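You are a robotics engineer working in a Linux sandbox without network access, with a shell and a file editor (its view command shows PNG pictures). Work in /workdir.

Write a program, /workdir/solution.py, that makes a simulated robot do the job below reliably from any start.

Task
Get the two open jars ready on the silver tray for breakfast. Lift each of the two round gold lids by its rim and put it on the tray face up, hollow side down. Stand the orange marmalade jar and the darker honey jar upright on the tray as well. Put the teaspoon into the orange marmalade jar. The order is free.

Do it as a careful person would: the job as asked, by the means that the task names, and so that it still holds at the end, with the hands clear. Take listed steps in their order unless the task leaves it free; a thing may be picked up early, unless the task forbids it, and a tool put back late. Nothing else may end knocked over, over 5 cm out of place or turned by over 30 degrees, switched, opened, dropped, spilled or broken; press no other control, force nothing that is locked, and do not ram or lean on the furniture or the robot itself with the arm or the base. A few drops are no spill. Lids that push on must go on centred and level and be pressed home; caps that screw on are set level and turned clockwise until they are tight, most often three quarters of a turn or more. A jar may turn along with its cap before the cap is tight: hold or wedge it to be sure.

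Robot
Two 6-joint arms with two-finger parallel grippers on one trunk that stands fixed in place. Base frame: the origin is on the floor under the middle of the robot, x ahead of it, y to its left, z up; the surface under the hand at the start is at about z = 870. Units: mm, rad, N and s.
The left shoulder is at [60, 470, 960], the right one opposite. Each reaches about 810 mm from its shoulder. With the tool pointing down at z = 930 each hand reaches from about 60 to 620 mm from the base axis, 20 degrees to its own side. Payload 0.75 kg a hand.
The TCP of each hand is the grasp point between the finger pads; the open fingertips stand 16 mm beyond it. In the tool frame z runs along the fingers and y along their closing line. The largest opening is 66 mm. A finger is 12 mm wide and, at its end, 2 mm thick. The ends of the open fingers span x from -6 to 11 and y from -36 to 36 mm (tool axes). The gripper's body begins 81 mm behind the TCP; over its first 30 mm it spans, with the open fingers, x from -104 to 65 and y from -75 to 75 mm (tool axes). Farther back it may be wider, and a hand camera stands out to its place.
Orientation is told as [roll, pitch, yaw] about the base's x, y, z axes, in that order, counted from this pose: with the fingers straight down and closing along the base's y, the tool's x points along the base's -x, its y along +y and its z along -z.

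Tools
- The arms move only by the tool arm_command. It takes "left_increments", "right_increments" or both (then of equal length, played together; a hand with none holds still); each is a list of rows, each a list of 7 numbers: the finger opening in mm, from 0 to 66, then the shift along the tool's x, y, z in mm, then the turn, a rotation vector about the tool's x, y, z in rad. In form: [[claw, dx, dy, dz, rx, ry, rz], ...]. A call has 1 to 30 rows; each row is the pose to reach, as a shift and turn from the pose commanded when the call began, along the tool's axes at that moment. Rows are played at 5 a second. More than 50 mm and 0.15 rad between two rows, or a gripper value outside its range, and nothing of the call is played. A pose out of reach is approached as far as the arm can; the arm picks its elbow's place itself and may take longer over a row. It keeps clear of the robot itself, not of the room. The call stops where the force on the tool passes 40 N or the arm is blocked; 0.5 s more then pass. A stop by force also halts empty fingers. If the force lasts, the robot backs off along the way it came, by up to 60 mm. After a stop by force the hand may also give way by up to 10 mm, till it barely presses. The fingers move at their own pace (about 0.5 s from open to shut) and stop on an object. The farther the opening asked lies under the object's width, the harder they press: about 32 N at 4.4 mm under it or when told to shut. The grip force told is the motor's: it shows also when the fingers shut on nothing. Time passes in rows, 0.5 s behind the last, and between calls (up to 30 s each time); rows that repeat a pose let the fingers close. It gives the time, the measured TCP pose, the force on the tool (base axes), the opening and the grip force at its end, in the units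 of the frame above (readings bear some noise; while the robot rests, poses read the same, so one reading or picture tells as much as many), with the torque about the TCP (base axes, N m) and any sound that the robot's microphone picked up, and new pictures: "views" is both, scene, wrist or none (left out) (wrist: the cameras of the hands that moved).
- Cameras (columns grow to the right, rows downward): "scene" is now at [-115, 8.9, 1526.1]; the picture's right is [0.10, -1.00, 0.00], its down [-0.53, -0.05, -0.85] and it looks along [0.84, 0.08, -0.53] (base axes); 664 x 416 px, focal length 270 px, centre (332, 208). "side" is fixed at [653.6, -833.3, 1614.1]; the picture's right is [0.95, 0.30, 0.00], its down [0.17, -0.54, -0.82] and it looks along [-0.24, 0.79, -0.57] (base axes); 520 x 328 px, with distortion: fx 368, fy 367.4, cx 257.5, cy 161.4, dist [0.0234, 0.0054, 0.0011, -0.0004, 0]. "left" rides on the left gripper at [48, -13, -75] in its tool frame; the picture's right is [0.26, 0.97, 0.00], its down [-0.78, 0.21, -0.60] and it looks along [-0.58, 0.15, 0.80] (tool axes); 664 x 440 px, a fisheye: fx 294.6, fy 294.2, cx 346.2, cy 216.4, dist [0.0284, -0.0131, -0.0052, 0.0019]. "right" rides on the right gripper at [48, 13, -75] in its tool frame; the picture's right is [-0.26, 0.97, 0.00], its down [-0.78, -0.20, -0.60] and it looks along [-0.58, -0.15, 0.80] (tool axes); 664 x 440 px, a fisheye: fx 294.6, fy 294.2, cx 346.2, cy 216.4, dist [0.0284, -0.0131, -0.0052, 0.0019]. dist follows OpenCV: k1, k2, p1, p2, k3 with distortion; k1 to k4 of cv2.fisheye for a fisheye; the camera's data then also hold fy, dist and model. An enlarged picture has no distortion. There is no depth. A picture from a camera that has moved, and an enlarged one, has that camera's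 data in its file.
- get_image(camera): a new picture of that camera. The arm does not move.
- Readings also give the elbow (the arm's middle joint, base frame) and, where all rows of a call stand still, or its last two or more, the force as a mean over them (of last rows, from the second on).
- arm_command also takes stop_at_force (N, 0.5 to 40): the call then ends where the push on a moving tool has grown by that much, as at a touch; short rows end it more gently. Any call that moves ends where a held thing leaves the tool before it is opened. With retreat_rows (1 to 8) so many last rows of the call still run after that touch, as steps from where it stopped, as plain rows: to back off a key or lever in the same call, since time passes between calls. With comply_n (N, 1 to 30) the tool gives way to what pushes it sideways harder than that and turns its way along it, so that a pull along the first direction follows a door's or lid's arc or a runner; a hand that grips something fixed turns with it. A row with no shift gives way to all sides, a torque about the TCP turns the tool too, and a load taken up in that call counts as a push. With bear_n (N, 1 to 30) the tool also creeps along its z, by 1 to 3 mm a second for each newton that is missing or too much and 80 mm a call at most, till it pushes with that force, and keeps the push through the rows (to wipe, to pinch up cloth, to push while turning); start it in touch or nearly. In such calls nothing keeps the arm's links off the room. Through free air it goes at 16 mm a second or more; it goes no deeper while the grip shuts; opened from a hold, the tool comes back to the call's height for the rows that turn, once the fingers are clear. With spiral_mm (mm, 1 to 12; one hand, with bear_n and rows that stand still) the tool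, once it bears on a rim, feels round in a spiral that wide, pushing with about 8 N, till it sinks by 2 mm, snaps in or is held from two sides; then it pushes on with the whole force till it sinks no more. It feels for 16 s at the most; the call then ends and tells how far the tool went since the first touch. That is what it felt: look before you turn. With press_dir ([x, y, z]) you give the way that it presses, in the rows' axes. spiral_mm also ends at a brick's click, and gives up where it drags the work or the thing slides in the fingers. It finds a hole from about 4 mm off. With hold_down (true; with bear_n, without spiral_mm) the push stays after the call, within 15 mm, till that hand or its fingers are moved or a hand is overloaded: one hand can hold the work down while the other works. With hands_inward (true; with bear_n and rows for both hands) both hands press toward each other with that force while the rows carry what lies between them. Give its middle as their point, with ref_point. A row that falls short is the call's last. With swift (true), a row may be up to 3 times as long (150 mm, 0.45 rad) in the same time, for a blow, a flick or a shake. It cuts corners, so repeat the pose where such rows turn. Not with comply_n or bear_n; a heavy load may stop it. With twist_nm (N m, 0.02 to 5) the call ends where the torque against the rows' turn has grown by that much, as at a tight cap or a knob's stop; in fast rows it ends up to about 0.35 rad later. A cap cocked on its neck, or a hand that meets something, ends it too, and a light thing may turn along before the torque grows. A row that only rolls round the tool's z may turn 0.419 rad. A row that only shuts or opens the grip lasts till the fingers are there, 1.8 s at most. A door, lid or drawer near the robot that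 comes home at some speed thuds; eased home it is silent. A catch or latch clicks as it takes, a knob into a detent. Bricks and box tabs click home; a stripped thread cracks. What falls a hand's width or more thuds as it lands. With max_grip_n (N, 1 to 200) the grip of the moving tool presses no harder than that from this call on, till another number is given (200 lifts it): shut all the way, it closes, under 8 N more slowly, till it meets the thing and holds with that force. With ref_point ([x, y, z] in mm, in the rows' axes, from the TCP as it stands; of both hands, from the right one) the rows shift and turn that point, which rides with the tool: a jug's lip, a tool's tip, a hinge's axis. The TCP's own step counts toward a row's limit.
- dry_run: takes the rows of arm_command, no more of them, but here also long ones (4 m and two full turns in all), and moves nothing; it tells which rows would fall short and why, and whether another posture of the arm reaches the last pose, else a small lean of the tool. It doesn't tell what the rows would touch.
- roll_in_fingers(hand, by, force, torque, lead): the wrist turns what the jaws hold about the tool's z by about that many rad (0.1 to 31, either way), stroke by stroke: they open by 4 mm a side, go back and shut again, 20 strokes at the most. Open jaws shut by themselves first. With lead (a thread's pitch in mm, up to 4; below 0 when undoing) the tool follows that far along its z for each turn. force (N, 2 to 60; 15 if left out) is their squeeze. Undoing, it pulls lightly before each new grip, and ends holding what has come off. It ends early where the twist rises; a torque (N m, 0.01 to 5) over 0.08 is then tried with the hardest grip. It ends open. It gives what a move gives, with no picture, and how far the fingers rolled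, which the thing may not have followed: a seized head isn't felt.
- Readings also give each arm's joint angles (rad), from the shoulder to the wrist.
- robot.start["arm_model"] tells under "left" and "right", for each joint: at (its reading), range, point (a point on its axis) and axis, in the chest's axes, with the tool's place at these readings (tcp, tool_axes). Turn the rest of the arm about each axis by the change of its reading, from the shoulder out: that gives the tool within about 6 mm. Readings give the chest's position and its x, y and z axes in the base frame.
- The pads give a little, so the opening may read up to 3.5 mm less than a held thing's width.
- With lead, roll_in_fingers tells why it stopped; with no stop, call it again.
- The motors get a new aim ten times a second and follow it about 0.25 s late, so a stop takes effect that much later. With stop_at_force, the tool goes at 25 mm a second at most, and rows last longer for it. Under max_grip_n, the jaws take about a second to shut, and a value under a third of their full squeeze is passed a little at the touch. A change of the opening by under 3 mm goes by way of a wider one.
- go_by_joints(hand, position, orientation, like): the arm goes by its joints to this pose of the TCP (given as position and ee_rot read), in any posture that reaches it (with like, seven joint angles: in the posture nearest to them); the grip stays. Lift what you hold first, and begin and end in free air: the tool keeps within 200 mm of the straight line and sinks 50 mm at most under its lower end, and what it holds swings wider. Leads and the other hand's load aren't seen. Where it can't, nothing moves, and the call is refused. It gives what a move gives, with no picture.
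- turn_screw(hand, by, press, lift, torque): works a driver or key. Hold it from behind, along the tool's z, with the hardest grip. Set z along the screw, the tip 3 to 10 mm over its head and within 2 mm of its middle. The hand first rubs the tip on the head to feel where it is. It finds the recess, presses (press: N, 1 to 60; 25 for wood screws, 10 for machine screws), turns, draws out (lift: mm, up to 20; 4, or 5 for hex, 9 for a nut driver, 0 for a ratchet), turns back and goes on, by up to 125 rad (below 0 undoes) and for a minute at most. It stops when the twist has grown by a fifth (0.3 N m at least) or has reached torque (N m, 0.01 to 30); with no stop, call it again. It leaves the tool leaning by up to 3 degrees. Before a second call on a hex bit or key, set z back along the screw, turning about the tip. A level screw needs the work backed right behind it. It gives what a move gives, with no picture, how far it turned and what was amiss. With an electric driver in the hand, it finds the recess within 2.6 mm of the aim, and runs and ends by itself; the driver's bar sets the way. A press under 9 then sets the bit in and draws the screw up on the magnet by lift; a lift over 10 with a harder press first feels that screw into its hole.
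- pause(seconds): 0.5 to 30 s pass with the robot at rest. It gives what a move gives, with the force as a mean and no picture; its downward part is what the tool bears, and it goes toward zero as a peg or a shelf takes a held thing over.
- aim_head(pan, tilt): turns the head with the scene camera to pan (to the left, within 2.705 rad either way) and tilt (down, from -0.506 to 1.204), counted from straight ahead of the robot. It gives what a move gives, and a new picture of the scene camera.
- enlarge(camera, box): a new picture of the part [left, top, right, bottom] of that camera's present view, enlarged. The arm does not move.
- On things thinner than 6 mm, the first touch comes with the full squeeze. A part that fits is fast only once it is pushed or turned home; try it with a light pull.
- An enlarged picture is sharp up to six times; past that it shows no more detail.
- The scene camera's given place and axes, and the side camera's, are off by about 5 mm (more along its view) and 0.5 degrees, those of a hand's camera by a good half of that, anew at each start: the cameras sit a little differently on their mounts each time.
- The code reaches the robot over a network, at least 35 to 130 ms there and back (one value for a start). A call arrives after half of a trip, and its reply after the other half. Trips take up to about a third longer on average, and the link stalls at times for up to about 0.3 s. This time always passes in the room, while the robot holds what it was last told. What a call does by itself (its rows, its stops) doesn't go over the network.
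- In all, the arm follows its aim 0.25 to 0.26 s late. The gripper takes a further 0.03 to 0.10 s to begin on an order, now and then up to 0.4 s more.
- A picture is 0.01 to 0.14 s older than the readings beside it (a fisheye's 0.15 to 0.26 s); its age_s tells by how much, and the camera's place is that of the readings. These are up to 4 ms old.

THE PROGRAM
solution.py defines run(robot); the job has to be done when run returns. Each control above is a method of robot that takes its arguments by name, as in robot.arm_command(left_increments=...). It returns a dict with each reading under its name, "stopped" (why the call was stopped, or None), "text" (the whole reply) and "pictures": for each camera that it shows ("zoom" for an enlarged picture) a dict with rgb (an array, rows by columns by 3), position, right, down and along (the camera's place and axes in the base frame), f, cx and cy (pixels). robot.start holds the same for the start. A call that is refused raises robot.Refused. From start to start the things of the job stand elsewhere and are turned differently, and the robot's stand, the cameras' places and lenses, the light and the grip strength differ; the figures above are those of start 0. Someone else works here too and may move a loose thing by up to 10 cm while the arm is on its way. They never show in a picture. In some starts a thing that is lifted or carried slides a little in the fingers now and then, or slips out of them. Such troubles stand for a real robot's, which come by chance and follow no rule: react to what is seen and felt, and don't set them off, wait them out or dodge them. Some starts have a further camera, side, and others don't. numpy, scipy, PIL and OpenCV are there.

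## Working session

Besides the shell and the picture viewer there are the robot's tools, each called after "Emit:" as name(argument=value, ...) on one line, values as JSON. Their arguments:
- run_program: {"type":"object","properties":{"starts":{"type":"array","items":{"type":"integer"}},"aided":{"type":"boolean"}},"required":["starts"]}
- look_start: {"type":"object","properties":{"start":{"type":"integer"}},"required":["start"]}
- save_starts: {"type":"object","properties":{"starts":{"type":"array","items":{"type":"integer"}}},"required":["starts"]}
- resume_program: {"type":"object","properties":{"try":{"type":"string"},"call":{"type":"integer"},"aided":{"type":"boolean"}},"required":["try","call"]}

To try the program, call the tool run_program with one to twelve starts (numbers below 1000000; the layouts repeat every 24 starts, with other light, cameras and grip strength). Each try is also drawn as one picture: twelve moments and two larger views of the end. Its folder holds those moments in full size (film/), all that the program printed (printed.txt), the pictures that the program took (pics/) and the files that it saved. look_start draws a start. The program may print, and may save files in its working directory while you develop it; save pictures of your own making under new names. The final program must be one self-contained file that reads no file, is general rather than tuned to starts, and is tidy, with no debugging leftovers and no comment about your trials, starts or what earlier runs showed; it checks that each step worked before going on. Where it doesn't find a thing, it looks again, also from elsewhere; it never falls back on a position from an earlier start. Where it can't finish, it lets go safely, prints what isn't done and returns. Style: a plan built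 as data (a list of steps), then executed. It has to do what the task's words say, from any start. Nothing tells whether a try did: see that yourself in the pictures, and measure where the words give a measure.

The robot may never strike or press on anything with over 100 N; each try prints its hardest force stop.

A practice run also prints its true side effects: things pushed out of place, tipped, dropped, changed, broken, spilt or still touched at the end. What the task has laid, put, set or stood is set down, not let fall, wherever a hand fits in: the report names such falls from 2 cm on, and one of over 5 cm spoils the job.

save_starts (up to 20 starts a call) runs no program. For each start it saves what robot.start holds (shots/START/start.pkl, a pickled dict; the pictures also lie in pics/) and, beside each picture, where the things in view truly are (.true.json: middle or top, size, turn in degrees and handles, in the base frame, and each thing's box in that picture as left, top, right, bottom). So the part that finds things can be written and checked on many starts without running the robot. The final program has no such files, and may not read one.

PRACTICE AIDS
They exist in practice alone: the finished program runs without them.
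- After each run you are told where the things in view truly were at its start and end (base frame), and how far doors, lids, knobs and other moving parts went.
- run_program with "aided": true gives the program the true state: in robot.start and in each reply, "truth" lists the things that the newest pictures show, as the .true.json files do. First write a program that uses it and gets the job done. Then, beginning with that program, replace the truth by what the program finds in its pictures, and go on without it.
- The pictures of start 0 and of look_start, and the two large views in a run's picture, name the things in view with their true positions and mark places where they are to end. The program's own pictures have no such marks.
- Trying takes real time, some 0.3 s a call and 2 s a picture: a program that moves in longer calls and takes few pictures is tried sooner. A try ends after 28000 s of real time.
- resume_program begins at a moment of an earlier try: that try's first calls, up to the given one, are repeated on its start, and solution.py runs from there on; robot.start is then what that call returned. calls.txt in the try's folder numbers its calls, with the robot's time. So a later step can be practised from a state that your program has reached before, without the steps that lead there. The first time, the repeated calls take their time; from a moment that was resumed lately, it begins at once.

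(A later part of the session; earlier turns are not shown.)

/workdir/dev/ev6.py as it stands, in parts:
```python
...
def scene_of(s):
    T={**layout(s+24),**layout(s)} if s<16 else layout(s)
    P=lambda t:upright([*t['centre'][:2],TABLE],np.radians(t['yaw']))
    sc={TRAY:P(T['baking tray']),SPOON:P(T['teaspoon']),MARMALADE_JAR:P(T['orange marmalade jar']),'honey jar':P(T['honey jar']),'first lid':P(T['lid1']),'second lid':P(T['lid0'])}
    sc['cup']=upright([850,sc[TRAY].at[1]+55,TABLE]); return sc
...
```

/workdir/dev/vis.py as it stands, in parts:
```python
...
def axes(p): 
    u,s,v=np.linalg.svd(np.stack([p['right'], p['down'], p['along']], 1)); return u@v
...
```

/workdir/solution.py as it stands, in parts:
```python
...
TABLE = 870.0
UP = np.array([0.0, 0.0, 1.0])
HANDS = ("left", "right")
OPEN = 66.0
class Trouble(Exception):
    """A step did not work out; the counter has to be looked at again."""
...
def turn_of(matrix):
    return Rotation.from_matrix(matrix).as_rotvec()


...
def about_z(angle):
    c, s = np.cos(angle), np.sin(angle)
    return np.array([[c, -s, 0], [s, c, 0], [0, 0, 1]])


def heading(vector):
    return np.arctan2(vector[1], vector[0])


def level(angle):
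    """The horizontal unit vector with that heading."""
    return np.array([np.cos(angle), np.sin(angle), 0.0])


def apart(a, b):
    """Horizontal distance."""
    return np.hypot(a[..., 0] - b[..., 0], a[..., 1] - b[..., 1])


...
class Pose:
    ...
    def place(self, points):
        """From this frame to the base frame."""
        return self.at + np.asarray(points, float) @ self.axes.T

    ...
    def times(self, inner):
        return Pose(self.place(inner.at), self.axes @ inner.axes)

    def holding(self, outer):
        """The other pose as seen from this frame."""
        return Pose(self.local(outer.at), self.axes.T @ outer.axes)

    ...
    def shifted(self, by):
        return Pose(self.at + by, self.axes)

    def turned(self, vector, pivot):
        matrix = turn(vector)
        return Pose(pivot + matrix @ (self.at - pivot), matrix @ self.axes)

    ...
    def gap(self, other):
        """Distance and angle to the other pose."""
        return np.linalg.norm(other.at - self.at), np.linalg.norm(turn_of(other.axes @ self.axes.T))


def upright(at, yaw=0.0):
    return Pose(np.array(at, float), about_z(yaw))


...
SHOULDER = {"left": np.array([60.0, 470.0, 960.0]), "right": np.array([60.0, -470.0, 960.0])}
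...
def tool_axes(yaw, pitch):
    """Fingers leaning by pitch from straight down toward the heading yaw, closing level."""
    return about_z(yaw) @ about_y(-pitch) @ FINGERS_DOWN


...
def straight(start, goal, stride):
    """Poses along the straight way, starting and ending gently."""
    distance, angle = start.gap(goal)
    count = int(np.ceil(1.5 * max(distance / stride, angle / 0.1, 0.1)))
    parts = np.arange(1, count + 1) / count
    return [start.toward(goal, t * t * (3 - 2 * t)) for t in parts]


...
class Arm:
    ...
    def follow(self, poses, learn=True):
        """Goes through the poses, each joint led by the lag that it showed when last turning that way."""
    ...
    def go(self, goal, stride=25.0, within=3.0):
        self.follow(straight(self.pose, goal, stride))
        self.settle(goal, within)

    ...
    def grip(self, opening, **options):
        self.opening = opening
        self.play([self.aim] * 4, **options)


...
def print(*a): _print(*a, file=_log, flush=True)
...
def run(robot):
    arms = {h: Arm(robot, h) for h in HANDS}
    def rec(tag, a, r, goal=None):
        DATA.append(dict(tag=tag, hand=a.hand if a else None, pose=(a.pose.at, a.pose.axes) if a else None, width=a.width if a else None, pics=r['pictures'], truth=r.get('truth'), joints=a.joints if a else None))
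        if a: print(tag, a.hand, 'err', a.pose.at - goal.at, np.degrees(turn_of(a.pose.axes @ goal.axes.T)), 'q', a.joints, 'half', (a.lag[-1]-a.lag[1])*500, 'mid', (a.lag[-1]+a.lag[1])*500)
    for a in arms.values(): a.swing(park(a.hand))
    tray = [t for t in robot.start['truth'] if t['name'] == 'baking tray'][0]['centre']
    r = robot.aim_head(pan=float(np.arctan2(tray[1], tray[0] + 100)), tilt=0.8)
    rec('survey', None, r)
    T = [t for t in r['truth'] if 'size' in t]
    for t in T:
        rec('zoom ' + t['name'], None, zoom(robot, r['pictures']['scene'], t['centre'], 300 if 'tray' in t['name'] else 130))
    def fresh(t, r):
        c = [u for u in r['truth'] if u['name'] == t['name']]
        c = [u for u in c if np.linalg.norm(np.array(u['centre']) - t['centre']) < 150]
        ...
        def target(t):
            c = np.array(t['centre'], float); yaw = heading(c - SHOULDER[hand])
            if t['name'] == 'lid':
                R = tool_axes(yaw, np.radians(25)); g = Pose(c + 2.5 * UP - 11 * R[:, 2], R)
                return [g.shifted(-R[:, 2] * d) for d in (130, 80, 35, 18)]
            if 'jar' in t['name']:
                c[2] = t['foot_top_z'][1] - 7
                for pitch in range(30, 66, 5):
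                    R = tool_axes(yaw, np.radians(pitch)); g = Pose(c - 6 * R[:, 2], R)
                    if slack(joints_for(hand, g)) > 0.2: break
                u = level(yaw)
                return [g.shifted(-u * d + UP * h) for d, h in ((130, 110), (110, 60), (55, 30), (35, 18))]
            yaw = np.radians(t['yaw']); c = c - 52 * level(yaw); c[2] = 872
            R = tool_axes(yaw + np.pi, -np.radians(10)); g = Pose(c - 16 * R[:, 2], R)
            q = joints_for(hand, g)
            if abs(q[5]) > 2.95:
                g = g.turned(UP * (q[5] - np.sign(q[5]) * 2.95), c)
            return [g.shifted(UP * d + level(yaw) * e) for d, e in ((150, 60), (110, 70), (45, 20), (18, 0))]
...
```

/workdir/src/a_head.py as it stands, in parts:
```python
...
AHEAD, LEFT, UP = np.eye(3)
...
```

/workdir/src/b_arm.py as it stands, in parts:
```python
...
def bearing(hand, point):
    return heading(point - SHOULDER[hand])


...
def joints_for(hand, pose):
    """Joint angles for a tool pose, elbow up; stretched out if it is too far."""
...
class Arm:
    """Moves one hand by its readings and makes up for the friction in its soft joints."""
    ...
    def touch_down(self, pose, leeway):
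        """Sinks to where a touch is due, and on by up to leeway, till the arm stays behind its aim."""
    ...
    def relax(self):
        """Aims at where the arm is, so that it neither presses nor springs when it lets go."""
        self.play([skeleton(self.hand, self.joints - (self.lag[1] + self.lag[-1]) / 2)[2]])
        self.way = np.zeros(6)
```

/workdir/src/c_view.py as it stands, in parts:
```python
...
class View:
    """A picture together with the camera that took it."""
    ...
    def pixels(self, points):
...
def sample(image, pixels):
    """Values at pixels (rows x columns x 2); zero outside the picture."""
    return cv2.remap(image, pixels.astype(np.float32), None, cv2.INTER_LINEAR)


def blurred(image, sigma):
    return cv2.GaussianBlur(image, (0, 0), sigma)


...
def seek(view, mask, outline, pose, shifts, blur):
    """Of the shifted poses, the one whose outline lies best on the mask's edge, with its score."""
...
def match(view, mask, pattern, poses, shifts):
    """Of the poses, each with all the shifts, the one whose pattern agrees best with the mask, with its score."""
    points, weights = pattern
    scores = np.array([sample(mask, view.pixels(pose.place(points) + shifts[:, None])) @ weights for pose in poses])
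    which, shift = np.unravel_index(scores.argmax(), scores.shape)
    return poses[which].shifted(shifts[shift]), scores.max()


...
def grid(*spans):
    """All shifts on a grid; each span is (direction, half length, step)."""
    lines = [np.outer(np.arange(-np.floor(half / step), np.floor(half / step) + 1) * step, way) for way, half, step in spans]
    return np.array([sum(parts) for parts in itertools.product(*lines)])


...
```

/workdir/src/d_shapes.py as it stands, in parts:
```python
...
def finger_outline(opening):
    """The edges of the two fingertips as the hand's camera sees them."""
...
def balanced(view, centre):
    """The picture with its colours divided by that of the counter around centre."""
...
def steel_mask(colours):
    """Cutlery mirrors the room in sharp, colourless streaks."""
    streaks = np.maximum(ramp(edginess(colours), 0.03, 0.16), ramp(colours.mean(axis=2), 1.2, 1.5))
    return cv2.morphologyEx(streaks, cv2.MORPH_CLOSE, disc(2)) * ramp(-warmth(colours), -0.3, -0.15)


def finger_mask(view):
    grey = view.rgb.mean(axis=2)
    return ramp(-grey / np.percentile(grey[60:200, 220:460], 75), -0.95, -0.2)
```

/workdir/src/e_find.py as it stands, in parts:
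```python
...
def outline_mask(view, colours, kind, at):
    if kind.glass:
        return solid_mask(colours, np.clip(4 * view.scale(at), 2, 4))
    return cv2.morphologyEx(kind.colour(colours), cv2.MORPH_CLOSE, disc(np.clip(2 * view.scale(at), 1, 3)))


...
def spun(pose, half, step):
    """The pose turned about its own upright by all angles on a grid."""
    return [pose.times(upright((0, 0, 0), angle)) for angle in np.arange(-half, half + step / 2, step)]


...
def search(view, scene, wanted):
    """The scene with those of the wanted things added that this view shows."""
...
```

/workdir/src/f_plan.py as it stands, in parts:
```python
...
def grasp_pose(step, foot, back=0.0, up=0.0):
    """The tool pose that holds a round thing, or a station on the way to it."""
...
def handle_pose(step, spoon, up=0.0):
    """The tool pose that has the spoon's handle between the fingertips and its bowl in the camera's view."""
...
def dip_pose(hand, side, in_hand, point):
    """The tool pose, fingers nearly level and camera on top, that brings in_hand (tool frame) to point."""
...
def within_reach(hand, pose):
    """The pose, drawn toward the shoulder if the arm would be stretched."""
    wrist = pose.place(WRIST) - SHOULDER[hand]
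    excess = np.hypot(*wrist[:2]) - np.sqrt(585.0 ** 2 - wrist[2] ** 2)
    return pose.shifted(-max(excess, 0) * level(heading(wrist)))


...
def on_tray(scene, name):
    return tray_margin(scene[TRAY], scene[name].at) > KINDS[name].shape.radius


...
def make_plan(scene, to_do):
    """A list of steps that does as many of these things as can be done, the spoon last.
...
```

View /workdir/dev/m.png

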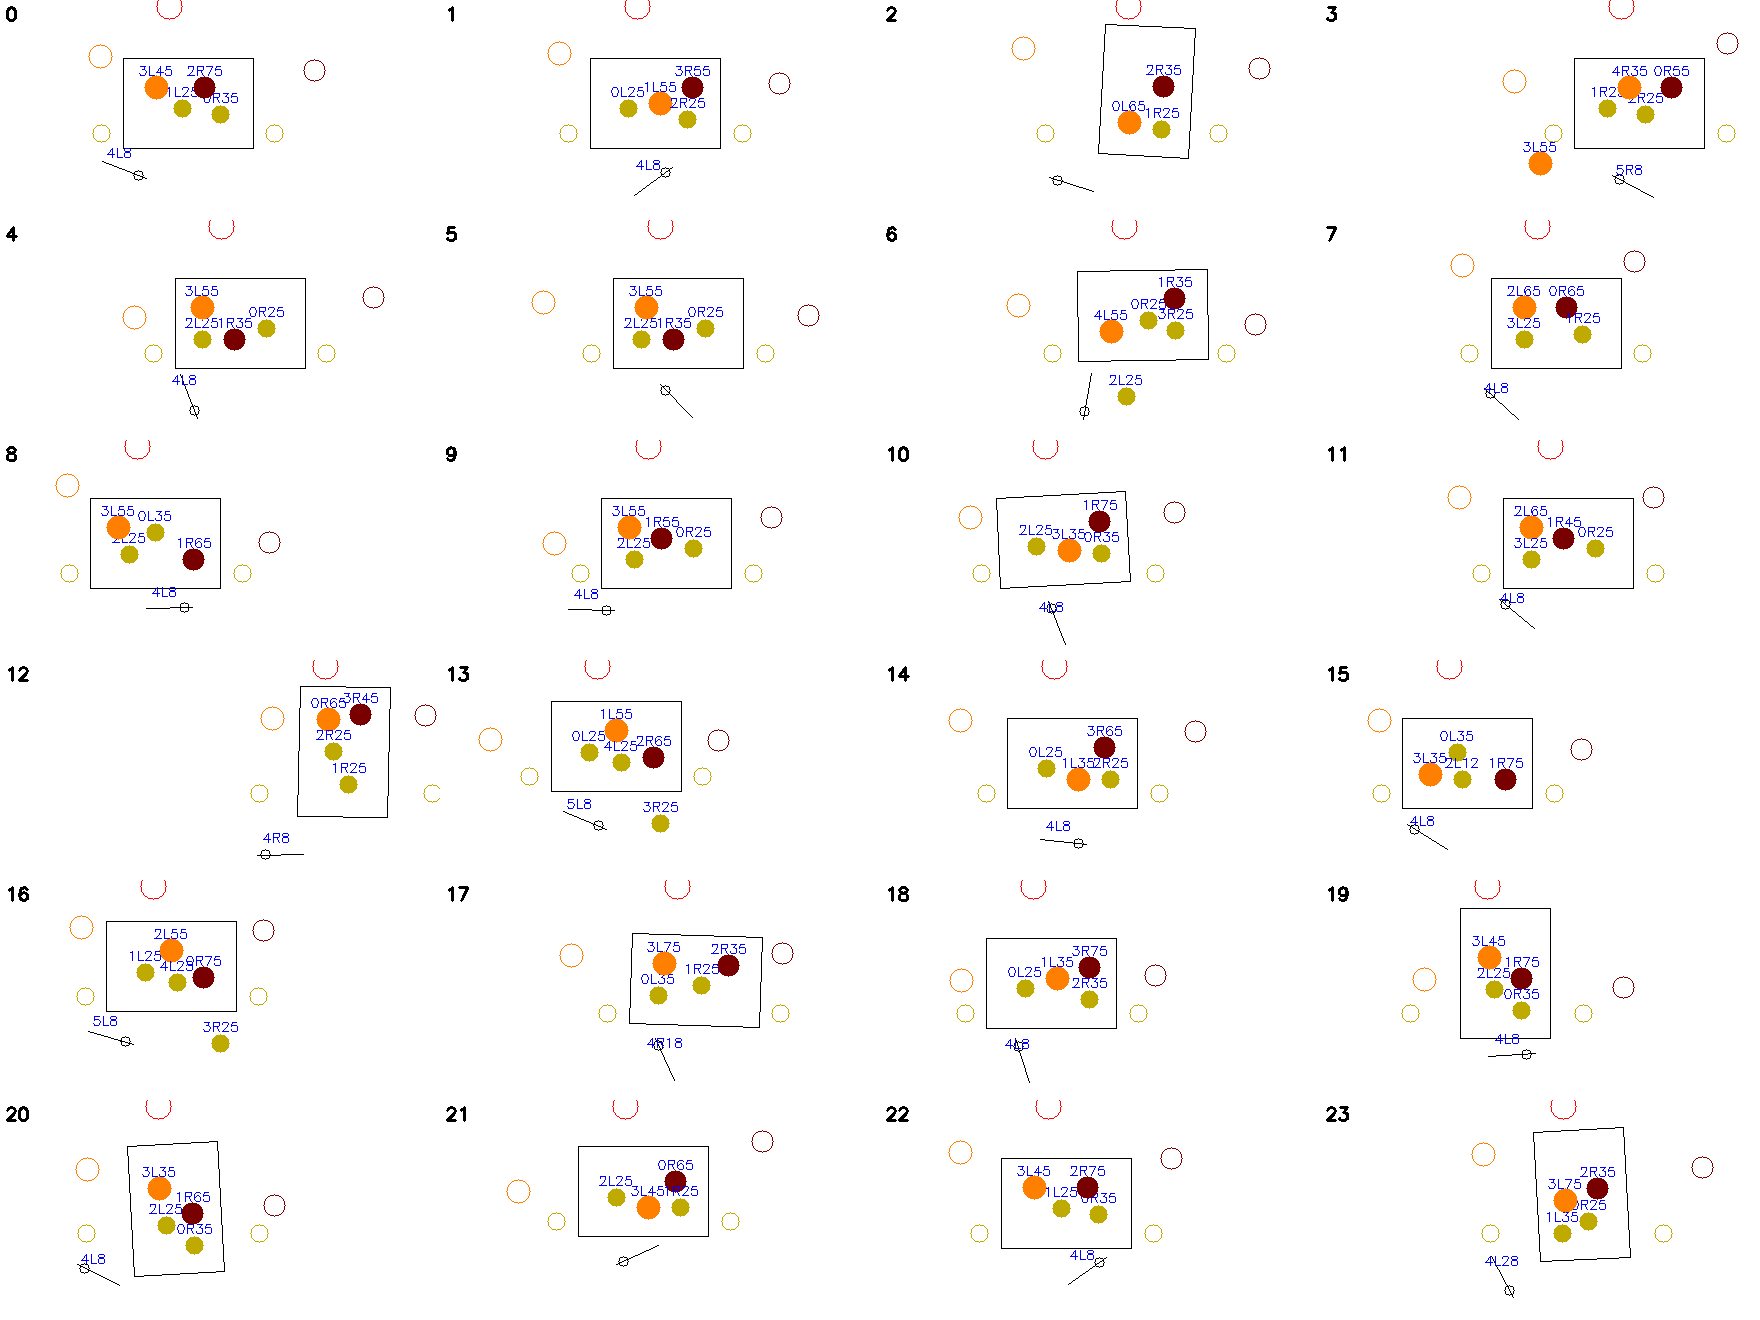

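```bash
cd /workdir && cat > src/g_hand.py <<'E'
# ---------------------------------------------------------------- a hand with its camera

class Hand(Arm):
    """An arm and its camera. What the camera shows is told in the frame of the arm's own readings."""

    def __init__(self, robot, hand):
        super().__init__(robot, hand)
        self.mount, self.mount_support = None, 0.0

    def look(self):
        view = View(self.robot.get_image(camera=self.hand)["pictures"][self.hand])
        view.pose = self.pose.holding(view.pose)
        if self.opening == OPEN and self.mount_support < 0.99:
            self.find_mount(view)
        view.pose = self.pose.times(self.mount or view.pose)
        return view

    def find_mount(self, view):
        """Works out where the camera truly sits from where it sees the fingertips."""
        mask, outline, tool = finger_mask(view), finger_outline(OPEN), upright((0, 0, 0))
        start = seek(view, mask, outline, tool, grid((AHEAD, 10, 1), (LEFT, 10, 1), (UP, 9, 3)), 2)[0]
        found = fit(view, mask, outline, start, tool, view.pose.at, [3, 3, 3, 0.005, 0.005, 0.005], 5)
        if found.support > max(self.mount_support, 0.9):
            self.mount, self.mount_support = found.pose.holding(view.pose), found.support

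    def sight(self, name, expected, span):
        """The pose of a round thing that is expected within span of that pose."""
        kind, view = KINDS[name], self.look()
        colours = balanced(view, expected.at)
        mask = outline_mask(view, colours, kind, expected.at)
        shifts = grid((AHEAD, span, 3), (LEFT, span, 3), (UP, min(span, 21), 3))
        start = seek(view, mask, kind.shape.outline, expected, shifts, 3)[0]
        found = fit(view, mask, kind.shape.outline, start, expected, self.pose.at, [10, 10, 10, 0.06, 0.06, 0.06],
                    8, 1.0 * kind.glass)
        cover = sample(kind.colour(colours), view.pixels(found.pose.place(kind.shape.core))[None]).mean()
        LOG('sight', name, view, found, cover, self, expected)
        if found.support < 0.55 or cover < 0.6 * kind.cover:
            raise Trouble(f"the {self.hand} hand does not see the {name} where it was")
        return found.pose

    def sight_spoon(self, expected, span, rise):
        """The pose of the spoon on the counter, expected within span and rise of that pose."""
        view = self.look()
        mask = steel_mask(balanced(view, expected.at))
        shifts = grid((AHEAD, span, 3), (LEFT, span, 3), (UP, rise, 6))
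        pose = match(view, blurred(mask, 2.5), SPOON_PATTERN, spun(expected, 0.12, 0.06), shifts)[0]
        shifts = grid((AHEAD, 4, 1), (LEFT, 4, 1), (UP, min(rise, 4), 2))
        pose, score = match(view, blurred(mask, 1.2), SPOON_PATTERN, spun(pose, 0.045, 0.015), shifts)
        LOG('spoon', view, pose, score, self, expected)
        if score < 0.3:
            raise Trouble(f"the {self.hand} hand does not see the teaspoon where it was")
        return pose

    def check_hold(self, name, width):
        if abs(self.width - width) > 5:
            raise Trouble(f"the {name} is not in the {self.hand} hand")

    def park(self):
        side = 0.5 if self.hand == "left" else -0.5
        self.swing(Pose(SHOULDER[self.hand] + 260 * level(side) + 200 * UP, tool_axes(side, 0.0)), within=20)


E
cat > src/h_do.py <<'E'
# ---------------------------------------------------------------- the steps

def take(hand, step, foot):
    """Closes in on a round thing by sight and grips it; returns its pose."""
    kind = KINDS[step.name]
    hand.swing(within_reach(hand.hand, grasp_pose(step, foot, *kind.approach[0])))
    for station, span, within in zip(kind.approach[1:], (27, 9, 6), (12, 4, 1.5)):
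        for _ in range(3):
            hand.go(grasp_pose(step, foot, *station), within=0.6 * within)
            foot = hand.sight(step.name, foot, span)
            if hand.pose.gap(grasp_pose(step, foot, *station))[0] < within:
                break
    hand.follow(straight(hand.hand, hand.pose, grasp_pose(step, foot), 6.0), learn=False)
    LOG('at', 'grasp', hand, grasp_pose(step, foot))
    hand.grip(0.0)
    LOG('at', 'gripped', hand, grasp_pose(step, foot))
    hand.check_hold(step.name, kind.width)
    return foot


def move(hand, step, scene):
    kind = KINDS[step.name]
    foot = take(hand, step, scene[step.name])
    grasp = hand.pose
    hand.go(grasp.shifted(LIFT * UP), stride=10.0)
    LOG('at', 'lifted', hand, grasp.shifted(LIFT * UP))
    hand.check_hold(step.name, kind.width)
    LOG('look', hand, 'lifted')
    spot = step.spot + foot.at - scene[step.name].at + TRAY_FLOOR * UP
    swing = (bearing(hand.hand, spot) - bearing(hand.hand, foot.at)) * UP
    down, foot = (pose.turned(swing, foot.at).shifted(spot - foot.at) for pose in (grasp, foot))
    hand.go(down.shifted(LIFT * UP), stride=15.0)
    LOG('at', 'carried', hand, down.shifted(LIFT * UP))
    LOG('look', hand, 'carried')
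    hand.go(down.shifted(12 * UP), stride=8.0)
    hand.touch_down(down, 16)
    LOG('at', 'down', hand, down)
    hand.relax()
    LOG('look', hand, 'down')
    hand.grip(OPEN)
    LOG('at', 'open', hand, down)
    left_at = hand.pose
    away = level(heading(left_at.axes[:, 2]))
    stations = [within_reach(hand.hand, left_at.shifted(up * UP - back * away)) for back, up in kind.approach[::-1]]
    hand.go(stations[0], stride=8.0, within=10)
    hand.go(stations[2], within=10)
    LOG('look', hand, 'left')
    hand.go(stations[3], within=10)


def dip(hand, step, scene):
    spoon = scene[SPOON]
    hand.swing(handle_pose(step, spoon, 190))
    for up, span in ((90, 27), (30, 9)):
        hand.go(handle_pose(step, spoon, up))
        spoon = hand.sight_spoon(spoon, span, 12 if up > 50 else 6)
    hand.opening = 26.0
    hand.go(handle_pose(step, spoon, 14), stride=10.0, within=1.5)
    hand.touch_down(handle_pose(step, spoon), 20)
    LOG('at', 'spoon down', hand, handle_pose(step, spoon))
    LOG('look', hand, 'spoon down')
    grasp = hand.pose
    hand.grip(0.0)
    LOG('at', 'spoon gripped', hand, handle_pose(step, spoon))
    LOG('look', hand, 'spoon gripped')
    hand.go(grasp.shifted(30 * UP), stride=8.0)
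    LOG('at', 'spoon lifted', hand, handle_pose(step, spoon))
    LOG('look', hand, 'spoon lifted')
    hand.check_hold(SPOON, 8.0)
    lying = upright(grasp.place(FINGERTIPS), heading(-grasp.axes[:, 0])).times(upright(-HANDLE))
    held = grasp.holding(lying)
    side = np.sign(hand.joints[5])
    jar = scene[MARMALADE_JAR]
    tip = held.place((70, 0, 11))
    hand.go(within_reach(hand.hand, grasp.shifted(190 * UP)), within=10)
    hand.swing(dip_pose(hand.hand, side, tip, np.r_[grasp.at[:2], TABLE + 170]))
    LOG('look', hand, 'spoon turned')
    hand.go(dip_pose(hand.hand, side, tip, jar.place(140 * UP)))
    LOG('at', 'over jar', hand, dip_pose(hand.hand, side, tip, jar.place(140 * UP)))
    jar = hand.sight(MARMALADE_JAR, jar, 27)
    hand.go(dip_pose(hand.hand, side, tip, jar.place(120 * UP)), within=1.5)
    jar = hand.sight(MARMALADE_JAR, jar, 9)
    hand.go(dip_pose(hand.hand, side, held.place((43, 0, 9)), jar.place(103 * UP)), stride=8.0)
    LOG('look', hand, 'spoon in mouth')
    bottom = dip_pose(hand.hand, side, held.place((20, 0, 9)), jar.place((JAR_FLOOR + 50) * UP))
    hand.go(bottom.shifted(15 * UP), stride=8.0, within=10)
    LOG('at', 'nearly down', hand, bottom.shifted(15 * UP))
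    hand.touch_down(bottom, 10)
    LOG('at', 'spoon in', hand, bottom)
    LOG('look', hand, 'spoon in')
    hand.relax()
    hand.grip(40.0)
    LOG('look', hand, 'spoon free')
    hand.go(hand.pose.shifted(-50 * hand.pose.axes[:, 2] + 20 * UP), stride=10.0, within=10)
    hand.opening = OPEN
    hand.go(hand.pose.shifted(120 * UP), within=10)


def survey(robot):
    view = View(robot.aim_head(pan=0.0, tilt=0.8)["pictures"]["scene"])
    return search(view, {}, (*TO_MOVE, SPOON))


def run(robot):
    hands = {side: Hand(robot, side) for side in HANDS}
    for hand in hands.values():
        hand.park()
    scene = survey(robot)
    LOG('scene', scene)
    plan = make_plan(scene, [*(name for name in TO_MOVE if not on_tray(scene, name)), SPOON])
    for step in plan:
        LOG('step', step)
        hand = hands[step.hand]
        (dip if step.name == SPOON else move)(hand, step, scene)
        if step.spot is not None:
            scene = {**scene, step.name: upright(step.spot)}
        hand.park()
E
cat > dev/log.py <<'E'


# ---------------------------------------------------------------- development logging
import pickle, time, traceback
from PIL import Image
np.set_printoptions(precision=1, suppress=True, linewidth=200)
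_log = open('log.txt', 'w')
DEBUG, _STATE, _DATA = [], dict(truth=None, calls=0, t=0, pics=0), []
def say(*a): print('%3d %5.0f' % (_STATE['calls'], _STATE['t']), *a, file=_log, flush=True)
def _draw(v, items, name):
    im = np.clip(v.rgb * 1.2, 0, 255).astype(np.uint8)
    for pts, col in items:
        for u in v.pixels(pts):
            if np.all(np.abs(u) < 5000): cv2.circle(im, (int(u[0] * 16), int(u[1] * 16)), 10, col, -1, cv2.LINE_AA, 4)
    cv2.putText(im, '%d %s' % (_STATE['calls'], name), (8, 22), 0, .7, (255, 255, 0), 2)
    Image.fromarray(im).save('v%03d.jpg' % _STATE['calls'], quality=88)
def _truth(name, near):
    key = {'first lid': 'lid', 'second lid': 'lid', 'marmalade jar': 'orange marmalade jar', 'tray': 'baking tray'}.get(name, name)
    c = [t for t in _STATE['truth'] or [] if t['name'] == key]
    return min(c, key=lambda t: apart(np.array(t['centre']), near)) if c else None
def _tell(name, near):
    t = _truth(name, near)
    return 'true %s foot %s tilt %s yaw %s' % (t['centre'][:2], t['foot_top_z'], t['tilt'], t['yaw']) if t else ''
def LOG(what, *a):
    if what == 'sight':
        name, view, found, cover, hand, expected = a
        say(' sight', name, 'sup %.2f vis %.2f cov %.2f' % (found.support, found.visible, cover), 'at', found.pose.at, 'moved', found.pose.at - expected.at,
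            'tilt', np.degrees(found.pose.axes[:2, 2] @ about_z(bearing(hand.hand, found.pose.at))[:2, :2]), 'mount %.2f' % hand.mount_support, _tell(name, found.pose.at))
        _draw(view, [(KINDS[name].shape.outline(found.pose, view.pose.at)[0], (0, 255, 0))], name)
    elif what == 'spoon':
        view, pose, score, hand, expected = a
        say(' spoon', '%.2f' % score, pose.at, 'moved', pose.at - expected.at, 'yaw %.1f' % np.degrees(heading(pose.axes[:, 0])), _tell(SPOON, pose.at))
        _draw(view, [(pose.place(SPOON_PATTERN[0][SPOON_PATTERN[1] < 0]), (0, 255, 0))], 'spoon')
    elif what == 'at':
        tag, hand, goal = a
        say(' ', tag, 'err', (hand.pose.at - goal.at) @ about_z(bearing(hand.hand, goal.at)), 'deg', np.degrees(turn_of(hand.pose.axes @ goal.axes.T) @ about_z(bearing(hand.hand, goal.at))),
            'w %.1f' % hand.width, 'F', hand.force, 'q', hand.joints.round(2).tolist())
    elif what == 'look':
        if not LOOKS: return
        hand, tag = a
        view = hand.look(); _draw(view, [], tag)
        name = _STATE['step'].name
        say('  look', tag, _tell(name, hand.pose.at))
    elif what == 'scene':
        sc = a[0]; out = []
        for n, p in sc.items():
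            t = _truth(n, p.at); out.append('%s %s%s' % (n[:3], p.at[:2].round(), '%s' % (p.at - t['centre'])[:2].round() if t else ''))
        say('scene', *out, *DEBUG); DEBUG.clear()
    elif what == 'step':
        s = _STATE['step'] = a[0]
        say('STEP', s.name, s.hand, round(np.degrees(s.pitch)), s.skew, s.spot)
    else:
        say(what, *a)
class _Spy:
    def __init__(self, robot): self._robot, self.start, self.Refused = robot, robot.start, robot.Refused
    def __getattr__(self, name):
        def call(**k):
            r = getattr(self._robot, name)(**k)
            _STATE['calls'] += 1; _STATE['t'] = r.get('t', _STATE['t'])
            if r.get('truth'): _STATE['truth'] = r['truth']
            if r.get('stopped'): say('STOPPED', r['stopped'])
            for line in r['text'].split('\n'):
                if 'sound' in line or 'heard' in line: say('SOUND', line)
            return r
        return call
_run = run
LOOKS = True
def run(robot):
    try: _run(_Spy(robot))
    except Exception: say(traceback.format_exc()); print(traceback.format_exc()[-300:])
E
cat > dev/build.sh <<'E'
cd /workdir && cat src/[a-z]_*.py dev/log.py > solution.py && python -c "import ast;ast.parse(open('solution.py').read())"
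E
sh dev/build.sh
```

```text
(no output)
```

Emit:
run_program(starts=[0], aided=true)

```text
start 0: the program ran to its end; ended at 265 s after 197 calls; force stops 1, the hardest at 47 N; side effects: none; picture: runs/008_start0/film.png
truly, at the start (base frame, mm): lid middle [470.0, 356.0, 877.0], turned -180.0 degrees; baking tray middle [560.0, 96.0, 879.0], turned -90.0 degrees; lid middle [470.0, -164.0, 877.0], turned -180.0 degrees; honey jar middle [660.0, -283.0, 918.0], turned -17.0 degrees; orange marmalade jar middle [702.0, 359.0, 921.0], turned 30.0 degrees; teaspoon middle [361.0, 286.0, 877.0], turned -111.0 degrees; hob power key middle [399.0, -775.0, 874.0], slid to -0.0 (shut 0.0, open 2.0)
truly, at the end (base frame, mm): lid middle [534.0, 165.0, 881.0], turned 163.0 degrees; baking tray middle [560.0, 95.0, 879.0], turned -90.0 degrees; lid middle [526.0, 14.0, 881.0], turned -171.0 degrees; honey jar middle [579.0, -44.0, 922.0], turned 4.0 degrees; orange marmalade jar middle [598.0, 79.0, 925.0], turned -5.0 degrees; teaspoon middle [361.0, 286.0, 877.0], turned -111.0 degrees; hob power key middle [399.0, -775.0, 874.0], slid to -0.0 (shut 0.0, open 2.0); hob minus key middle [399.0, -815.0, 874.0], slid to -0.0 (shut 0.0, open 2.0); hob plus key middle [399.0, -855.0, 874.0], slid to -0.0 (shut 0.0, open 2.0); hob one zone key middle [399.0, -915.0, 874.0], slid to -0.0 (shut 0.0, open 2.0); island upper wide drawer middle [565.0, 50.0, 599.0], slid to 0.0 (shut 0.0, open 430.0)
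truly, parts that move: hob power key slides from 0 (shut) to 2 (open) mm: -0 at the start, -0 to -0 on the way, -0 at the end; hob minus key slides from 0 (shut) to 2 (open) mm: -0 at the start, -0 to -0 on the way, -0 at the end; hob plus key slides from 0 (shut) to 2 (open) mm: -0 at the start, -0 to -0 on the way, -0 at the end; hob one zone key slides from 0 (shut) to 2 (open) mm: -0 at the start, -0 to -0 on the way, -0 at the end; island upper wide drawer slides from 0 (shut) to 430 (open) mm: 0 at the start, 0 to 0 on the way, 0 at the end
, line 220, in play
    raise Trouble(f"the {self.hand} arm was stopped: {reply['stopped']}")
<run_path>.Trouble: the left arm was stopped: stopped in row 9 (left hand): the force on the tool passed its limit at 47 N (the readings are from after the stop); the commanded pose is now the measured one
```

```bash
cd /workdir && cut -c1-215 runs/008_start0/log.txt
```

```text
  3     8 scene cup [863. 151.] mar [712. 365.][10.  6.] hon [ 660. -280.][-0.  3.] fir [ 469. -161.][-1.  3.] sec [473. 360.][3. 4.] tra [554.  98.][-6.  2.] tea [364. 290.][4. 4.] 0.96 /0.93 0.63 /0.83 0.51 /0.95 
  3     8 STEP first lid right 35 0.0 [522.  18. 870.]
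  6    18  sight first lid sup 1.00 vis 1.00 cov 0.95 at [ 470.8 -167.4  866.9] moved [ 1.5 -6.3 -3.1] tilt [ 0.8 -0.2] mount 1.00 true [470.0, -164.0] foot [870.0, 884.0] tilt 0 yaw -180.0
  9    21  sight first lid sup 0.96 vis 1.00 cov 0.99 at [ 471.5 -167.7  867.9] moved [ 0.7 -0.3  1. ] tilt [ 1.1 -0.5] mount 1.00 true [470.0, -164.0] foot [870.0, 884.0] tilt 0 yaw -180.0
 15    26  sight first lid sup 0.92 vis 1.00 cov 0.99 at [ 472.3 -167.9  868.5] moved [ 0.8 -0.2  0.6] tilt [ 1.  -0.4] mount 1.00 true [470.0, -164.0] foot [870.0, 884.0] tilt 0 yaw -180.0
 16    28   grasp err [ 0.3 -0.8  3. ] deg [-0.3 -0.4  0.2] w 66.4 F [-11.5  -7.5   2. ] q [0.63, 0.31, 1.88, 0.0, 0.36, 0.01]
 17    29   gripped err [ 1.5 -1.8  3.6] deg [-0.3 -0.6 -0.1] w 58.4 F [-11.9  -9.8   0.8] q [0.63, 0.31, 1.88, 0.01, 0.35, 0.01]
 19    32   lifted err [ 0.8 -0.7  0. ] deg [-0.4  0.1  0.3] w 58.4 F [-1.8 -1.3 -8.7] q [0.63, 0.25, 1.83, 0.01, 0.47, -0.0]
 20    32   look lifted true [473.0, -165.0] foot [907.0, 922.0] tilt 1 yaw 180.0
 21    37   carried err [-0.9  0.6  0.6] deg [-0.4  0.  -0.1] w 58.4 F [-19.7 -22.4  -3.9] q [0.8, 0.77, 0.93, 0.02, 0.84, 0.0]
 22    37   look carried true [524.0, 14.0] foot [908.0, 923.0] tilt 1 yaw -171.0
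 28    44   down err [ 1.1 -0.5  2.8] deg [-0.4 -0.7 -0.1] w 58.4 F [-5.  -3.9  6.4] q [0.8, 0.8, 0.99, 0.01, 0.73, 0.0]
 30    45   look down true [526.0, 14.0] foot [874.0, 889.0] tilt 1 yaw -171.0
 31    47   open err [-0.5 -1.   2. ] deg [-0.6 -0.2 -0.1] w 66.1 F [ -8.6 -10.2  -2.9] q [0.8, 0.8, 0.99, 0.02, 0.74, 0.0]
 34    50   look left true [526.0, 15.0] foot [874.0, 888.0] tilt 0 yaw -171.0
 36    58 STEP honey jar right 65 0.0 [602. -14. 870.]
 40    66  sight honey jar sup 0.71 vis 0.66 cov 0.40 at [ 660.4 -293.2  865.6] moved [  0.8 -13.3  -4.4] tilt [-1.   0.5] mount 1.00 true [660.0, -283.0] foot [870.0, 966.0] tilt 0 yaw -17.0
 46    71  sight honey jar sup 0.66 vis 0.66 cov 0.30 at [ 662.9 -290.8  865.6] moved [ 2.4  2.4 -0. ] tilt [-1.6  0.2] mount 1.00 true [660.0, -283.0] foot [870.0, 966.0] tilt 0 yaw -17.0
 51    76  sight honey jar sup 0.77 vis 0.68 cov 0.20 at [ 664.6 -289.9  866.9] moved [1.8 0.9 1.3] tilt [-2.6  0.6] mount 1.00 true [660.0, -283.0] foot [870.0, 966.0] tilt 0 yaw -17.0
 55    79  sight honey jar sup 0.76 vis 0.66 cov 0.22 at [ 664.4 -290.7  867.2] moved [-0.3 -0.7  0.3] tilt [-2.3  0.7] mount 1.00 true [660.0, -283.0] foot [870.0, 966.0] tilt 0 yaw -17.0
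 56    82   grasp err [-0.3 -1.1 -0.5] deg [-0.3  0.1 -0. ] w 66.1 F [-16.8  -5.7   0.6] q [0.29, 0.46, 1.7, 0.0, -0.19, -0.02]
 57    83   gripped err [ 1.9 -0.7  2.9] deg [-0.1 -0.5 -0.2] w 54.2 F [-5.5 -1.8  4.8] q [0.29, 0.46, 1.69, 0.01, -0.19, -0.01]
 59    86   lifted err [ 0.2 -0.9  1.4] deg [ 0.2  0.1 -0.3] w 53.4 F [  0.    0.4 -15.3] q [0.29, 0.4, 1.65, 0.01, -0.09, -0.01]
 60    86   look lifted true [662.0, -286.0] foot [905.0, 1004.0] tilt 2 yaw -19.0
 65    95   carried err [-17.9  -8.8 -28.6] deg [ 0.   4.1 -1.1] w 52.0 F [ -9.8 -10.3   3. ] q [0.67, 0.62, 1.33, 0.01, 0.08, -0.01]
 66    95   look carried true [591.0, -39.0] foot [874.0, 971.0] tilt 1 yaw -2.0
 72   103   down err [-14.3  -6.6   5.7] deg [ 0.3  0.1 -0.2] w 51.8 F [-11.7  -8.9  20.2] q [0.67, 0.63, 1.36, -0.0, -0.03, -0.01]
 74   104   look down true [585.0, -47.0] foot [874.0, 970.0] tilt 0 yaw -3.0
 75   106   open err [-32.2 -11.4  -6.6] deg [ 0.1  2.7 -0.7] w 66.5 F [1.1 3.  4.3] q [0.67, 0.59, 1.45, -0.0, -0.03, -0.02]
 86   118   look left true [579.0, -44.0] foot [874.0, 970.0] tilt 0 yaw 4.0
 96   133 STEP second lid left 25 0.0 [538. 178. 870.]
100   139  sight second lid sup 0.98 vis 1.00 cov 0.97 at [465.4 359.3 866.7] moved [-7.8 -0.8 -3.3] tilt [ 1.6 -1.8] mount 1.00 true [470.0, 356.0] foot [870.0, 884.0] tilt 0 yaw -180.0
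106   145  sight second lid sup 0.94 vis 1.00 cov 0.97 at [466.  356.9 866. ] moved [ 0.6 -2.4 -0.8] tilt [ 2.5 -2.1] mount 1.00 true [470.0, 356.0] foot [870.0, 884.0] tilt 0 yaw -180.0
112   150  sight second lid sup 0.92 vis 1.00 cov 0.98 at [467.8 356.3 866.4] moved [ 1.7 -0.5  0.5] tilt [ 2.4 -2.3] mount 1.00 true [470.0, 356.0] foot [870.0, 884.0] tilt 0 yaw -180.0
118   155  sight second lid sup 0.91 vis 1.00 cov 0.98 at [468.2 356.3 866.8] moved [ 0.4 -0.   0.4] tilt [ 2.3 -2.3] mount 1.00 true [470.0, 356.0] foot [870.0, 884.0] tilt 0 yaw -180.0
124   160  sight second lid sup 0.91 vis 1.00 cov 0.99 at [467.7 356.3 866.7] moved [-0.5 -0.  -0. ] tilt [ 2.5 -2.1] mount 1.00 true [470.0, 356.0] foot [870.0, 884.0] tilt 0 yaw -180.0
125   162   grasp err [-0.3 -2.9  0.1] deg [-0.8  0.  -0.2] w 65.8 F [-7.9  1.8  3. ] q [-0.27, 0.14, 2.07, 0.02, 0.54, 0.08]
126   163   gripped err [-0.  -3.2 -0.2] deg [-0.7  0.1 -0.3] w 59.6 F [-11.    2.2   0.1] q [-0.27, 0.14, 2.07, 0.01, 0.54, 0.08]
128   166   lifted err [-0.1 -1.   0.4] deg [-0.7  0.1 -0.2] w 59.6 F [ 1.9 -0.2 -6.9] q [-0.27, 0.07, 2.01, 0.03, 0.67, 0.08]
129   166   look lifted true [469.0, 351.0] foot [906.0, 921.0] tilt 1 yaw 179.0
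130   171   carried err [ 0.5 -1.3 -0.4] deg [-0.3 -0.1 -0.1] w 59.6 F [-15.3  11.   -1.7] q [-0.56, 0.48, 1.4, 0.02, 0.87, 0.08]
131   171   look carried true [532.0, 166.0] foot [907.0, 922.0] tilt 1 yaw 163.0
133   175   down err [ 2.4 -0.9  1.7] deg [-0.1 -1.1 -0.1] w 59.6 F [ 4.8 -3.5 13.1] q [-0.56, 0.52, 1.46, 0.02, 0.75, 0.08]
135   176   look down true [534.0, 166.0] foot [874.0, 889.0] tilt 0 yaw 163.0
136   178   open err [ 2.4 -2.   1.9] deg [-0.3 -1.1  0. ] w 66.0 F [-1.8  2.8 -2.3] q [-0.56, 0.52, 1.46, 0.02, 0.75, 0.07]
139   181   look left true [534.0, 165.0] foot [874.0, 888.0] tilt 0 yaw 163.0
141   187 STEP marmalade jar left 45 0.0 [602.  98. 870.]
146   195  sight marmalade jar sup 0.92 vis 0.85 cov 0.80 at [696.7 359.1 859.8] moved [-15.   -6.1 -10.2] tilt [ 1.7 -2.3] mount 1.00 true [702.0, 359.0] foot [870.0, 973.0] tilt 0 yaw 30.0
148   197  sight marmalade jar sup 0.78 vis 1.00 cov 0.81 at [696.8 358.  859.8] moved [ 0.  -1.1  0.1] tilt [ 1.  -2.4] mount 1.00 true [702.0, 359.0] foot [870.0, 973.0] tilt 0 yaw 30.0
152   201  sight marmalade jar sup 0.76 vis 0.91 cov 0.79 at [698.8 357.4 860.9] moved [ 2.  -0.7  1.1] tilt [ 1.5 -2.4] mount 1.00 true [702.0, 359.0] foot [870.0, 973.0] tilt 0 yaw 30.0
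158   206  sight marmalade jar sup 0.70 vis 0.84 cov 0.78 at [699.4 358.1 862.4] moved [0.7 0.7 1.5] tilt [ 1.5 -2.5] mount 1.00 true [702.0, 359.0] foot [870.0, 973.0] tilt 0 yaw 30.0
164   211  sight marmalade jar sup 0.67 vis 0.85 cov 0.77 at [699.2 358.1 861.5] moved [-0.2 -0.  -0.9] tilt [ 1.4 -2.4] mount 1.00 true [702.0, 359.0] foot [870.0, 973.0] tilt 0 yaw 30.0
165   214   grasp err [-1.2 -0.4 -2.2] deg [-0.5  0.5 -0. ] w 66.0 F [-21.    4.5  -1.2] q [-0.18, 0.59, 1.21, 0.01, 0.58, 0.05]
166   215   gripped err [ 0.8 -0.   1.6] deg [-0.4  0.1 -0.2] w 56.0 F [-10.2   2.6   3.2] q [-0.18, 0.59, 1.2, 0.01, 0.59, 0.06]
168   218   lifted err [ 1.2 -1.5  0.3] deg [-0.4 -0.1  0. ] w 53.4 F [  5.   -1.5 -12.5] q [-0.18, 0.57, 1.11, 0.01, 0.69, 0.05]
169   218   look lifted true [714.0, 353.0] foot [903.0, 1010.0] tilt 2 yaw 20.0
172   227   carried err [-0.5 -1.1  0.2] deg [-0.3 -0.2 -0.2] w 53.4 F [ 25.  -19.6  -2.9] q [-0.62, 0.57, 1.11, 0.02, 0.7, 0.05]
173   227   look carried true [598.0, 78.0] foot [905.0, 1012.0] tilt 2 yaw -6.0
176   232   down err [ 0.5 -0.8  4.4] deg [-0.4 -0.9 -0. ] w 52.8 F [-4.4  2.8  3.8] q [-0.62, 0.59, 1.19, 0.02, 0.58, 0.05]
178   232   look down true [598.0, 79.0] foot [874.0, 977.0] tilt 0 yaw -5.0
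179   234   open err [ 1.  -1.2  6.9] deg [-0.5 -1.1 -0.1] w 65.9 F [-3.1  1.4 -6.8] q [-0.62, 0.59, 1.19, 0.02, 0.59, 0.05]
183   239   look left true [598.0, 79.0] foot [874.0, 977.0] tilt 0 yaw -5.0
185   245 STEP teaspoon left 8 0.0 None
190   256  spoon 0.79 [354.5 294.  864. ] moved [-10.   4.  -6.] yaw -114.0 true [361.0, 286.0] foot [870.0, 884.0] tilt 0 yaw -111.0
192   258  spoon 0.61 [354.5 285.  862. ] moved [ 0. -9. -2.] yaw -112.3 true [361.0, 286.0] foot [870.0, 884.0] tilt 0 yaw -111.0
197   265 STOPPED stopped in row 9 (left hand): the force on the tool passed its limit at 47 N (the readings are from after the stop); the commanded pose is now the measured one
197   265 Traceback (most recent call last):
  File "solution.py", line 1154, in run
    try: _run(_Spy(robot))
         ~~~~^^^^^^^^^^^^^
  File "solution.py", line 1082, in run
    (dip if step.name == SPOON else move)(hand, step, scene)
    ~~~~~~~~~~~~~~~~~~~~~~~~~~~~~~~~~~~~~^^^^^^^^^^^^^^^^^^^
  File "solution.py", line 1027, in dip
    hand.touch_down(handle_pose(step, spoon), 20)
    ~~~~~~~~~~~~~~~^^^^^^^^^^^^^^^^^^^^^^^^^^^^^^
  File "solution.py", line 270, in touch_down
    self.follow(straight(self.hand, self.pose, goal, 4.0), learn=False)
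    ~~~~~~~~~~~^^^^^^^^^^^^^^^^^^^^^^^^^^^^^^^^^^^^^^^^^^^^^^^^^^^^^^^^
  File "solution.py", line 235, in follow
    self.play(aims + aims[-1:])
    ~~~~~~~~~^^^^^^^^^^^^^^^^^^
  File "solution.py", line 220, in play
    raise Trouble(f"the {self.hand} arm was stopped: {reply['stopped']}")
<run_path>.Trouble: the left arm was stopped: stopped in row 9 (left hand): the force on the tool passed its limit at 47 N (the readings are from after the stop); the commanded pose is now the measured one
```

```bash
cd /workdir && sed -n '60,64p' runs/008_start0/calls.txt | cut -c1-300; python - <<'E'
s=open('dev/log.py').read()
s=s.replace("_run = run\n",'''_play = Arm.play
_joints = open('joints.txt', 'w')
def _logged_play(self, aims, **options):
    try: _play(self, aims, **options)
    finally:
        f = lambda v: ' '.join('%5d' % round(x * 1000) for x in v)
        print(_STATE['calls'], self.hand[0], 'n%2d' % len(aims), 'q', f(self.joints), '| lag', f(self.joints - joints_for(self.hand, aims[-1])), '| mid', f((self.lag[1] + self.lag[-1]) / 2), '| half', f((self.lag[-1] - self.lag[1]) / 2), '| raw', f(np.array(_STATE['reply'][self.hand + '_joint angles'])[4:]), file=_joints, flush=True)
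Arm.play = _logged_play
_run = run
''')
s=s.replace("_STATE['calls'] += 1;","_STATE['reply'] = r; _STATE['calls'] += 1;")
s=s.replace("LOOKS = True","LOOKS = False")
open('dev/log.py','w').write(s)
E
sh dev/build.sh
```

```text
60 86.2 s get_image
61 91.0 s arm_command
62 92.5 s arm_command
63 93.5 s arm_command
64 94.4 s arm_command
```

Emit:
run_program(starts=[0], aided=true)

```text
start 0: the program ran to its end; ended at 94 s after 56 calls; force stops 1, the hardest at 40 N; side effects: honey is still touched; honey does not stay where it was left; picture: runs/009_start0/film.png
truly, at the start (base frame, mm): lid middle [470.0, 356.0, 877.0], turned -180.0 degrees; baking tray middle [560.0, 96.0, 879.0], turned -90.0 degrees; lid middle [470.0, -164.0, 877.0], turned -180.0 degrees; honey jar middle [660.0, -283.0, 918.0], turned -17.0 degrees; orange marmalade jar middle [702.0, 359.0, 921.0], turned 30.0 degrees; teaspoon middle [361.0, 286.0, 877.0], turned -111.0 degrees; hob power key middle [399.0, -775.0, 874.0], slid to -0.0 (shut 0.0, open 2.0)
truly, at the end (base frame, mm): lid middle [470.0, 356.0, 877.0], turned -180.0 degrees; baking tray middle [560.0, 96.0, 879.0], turned -90.0 degrees; lid middle [527.0, 17.0, 881.0], turned -171.0 degrees; honey jar middle [603.0, -17.0, 940.0], turned 1.0 degrees; orange marmalade jar middle [702.0, 359.0, 921.0], turned 30.0 degrees; teaspoon middle [361.0, 286.0, 877.0], turned -111.0 degrees; red cup middle [850.0, 146.0, 940.0], turned -180.0 degrees; island upper wide drawer middle [565.0, 50.0, 599.0], slid to 0.0 (shut 0.0, open 430.0)
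truly, parts that move: hob power key slides from 0 (shut) to 2 (open) mm: -0 at the start, -0 to -0 on the way, -0 at the end; hob minus key slides from 0 (shut) to 2 (open) mm: -0 at the start, -0 to -0 on the way, -0 at the end; hob plus key slides from 0 (shut) to 2 (open) mm: -0 at the start, -0 to -0 on the way, -0 at the end; hob one zone key slides from 0 (shut) to 2 (open) mm: -0 at the start, -0 to -0 on the way, -0 at the end; island upper wide drawer slides from 0 (shut) to 430 (open) mm: 0 at the start, 0 to 0 on the way, 0 at the end
line 220, in play
    raise Trouble(f"the {self.hand} arm was stopped: {reply['stopped']}")
<run_path>.Trouble: the right arm was stopped: stopped in row 2 (right hand): the force on the tool passed its limit at 40 N (the readings are from after the stop); the commanded pose is now the measured one
```

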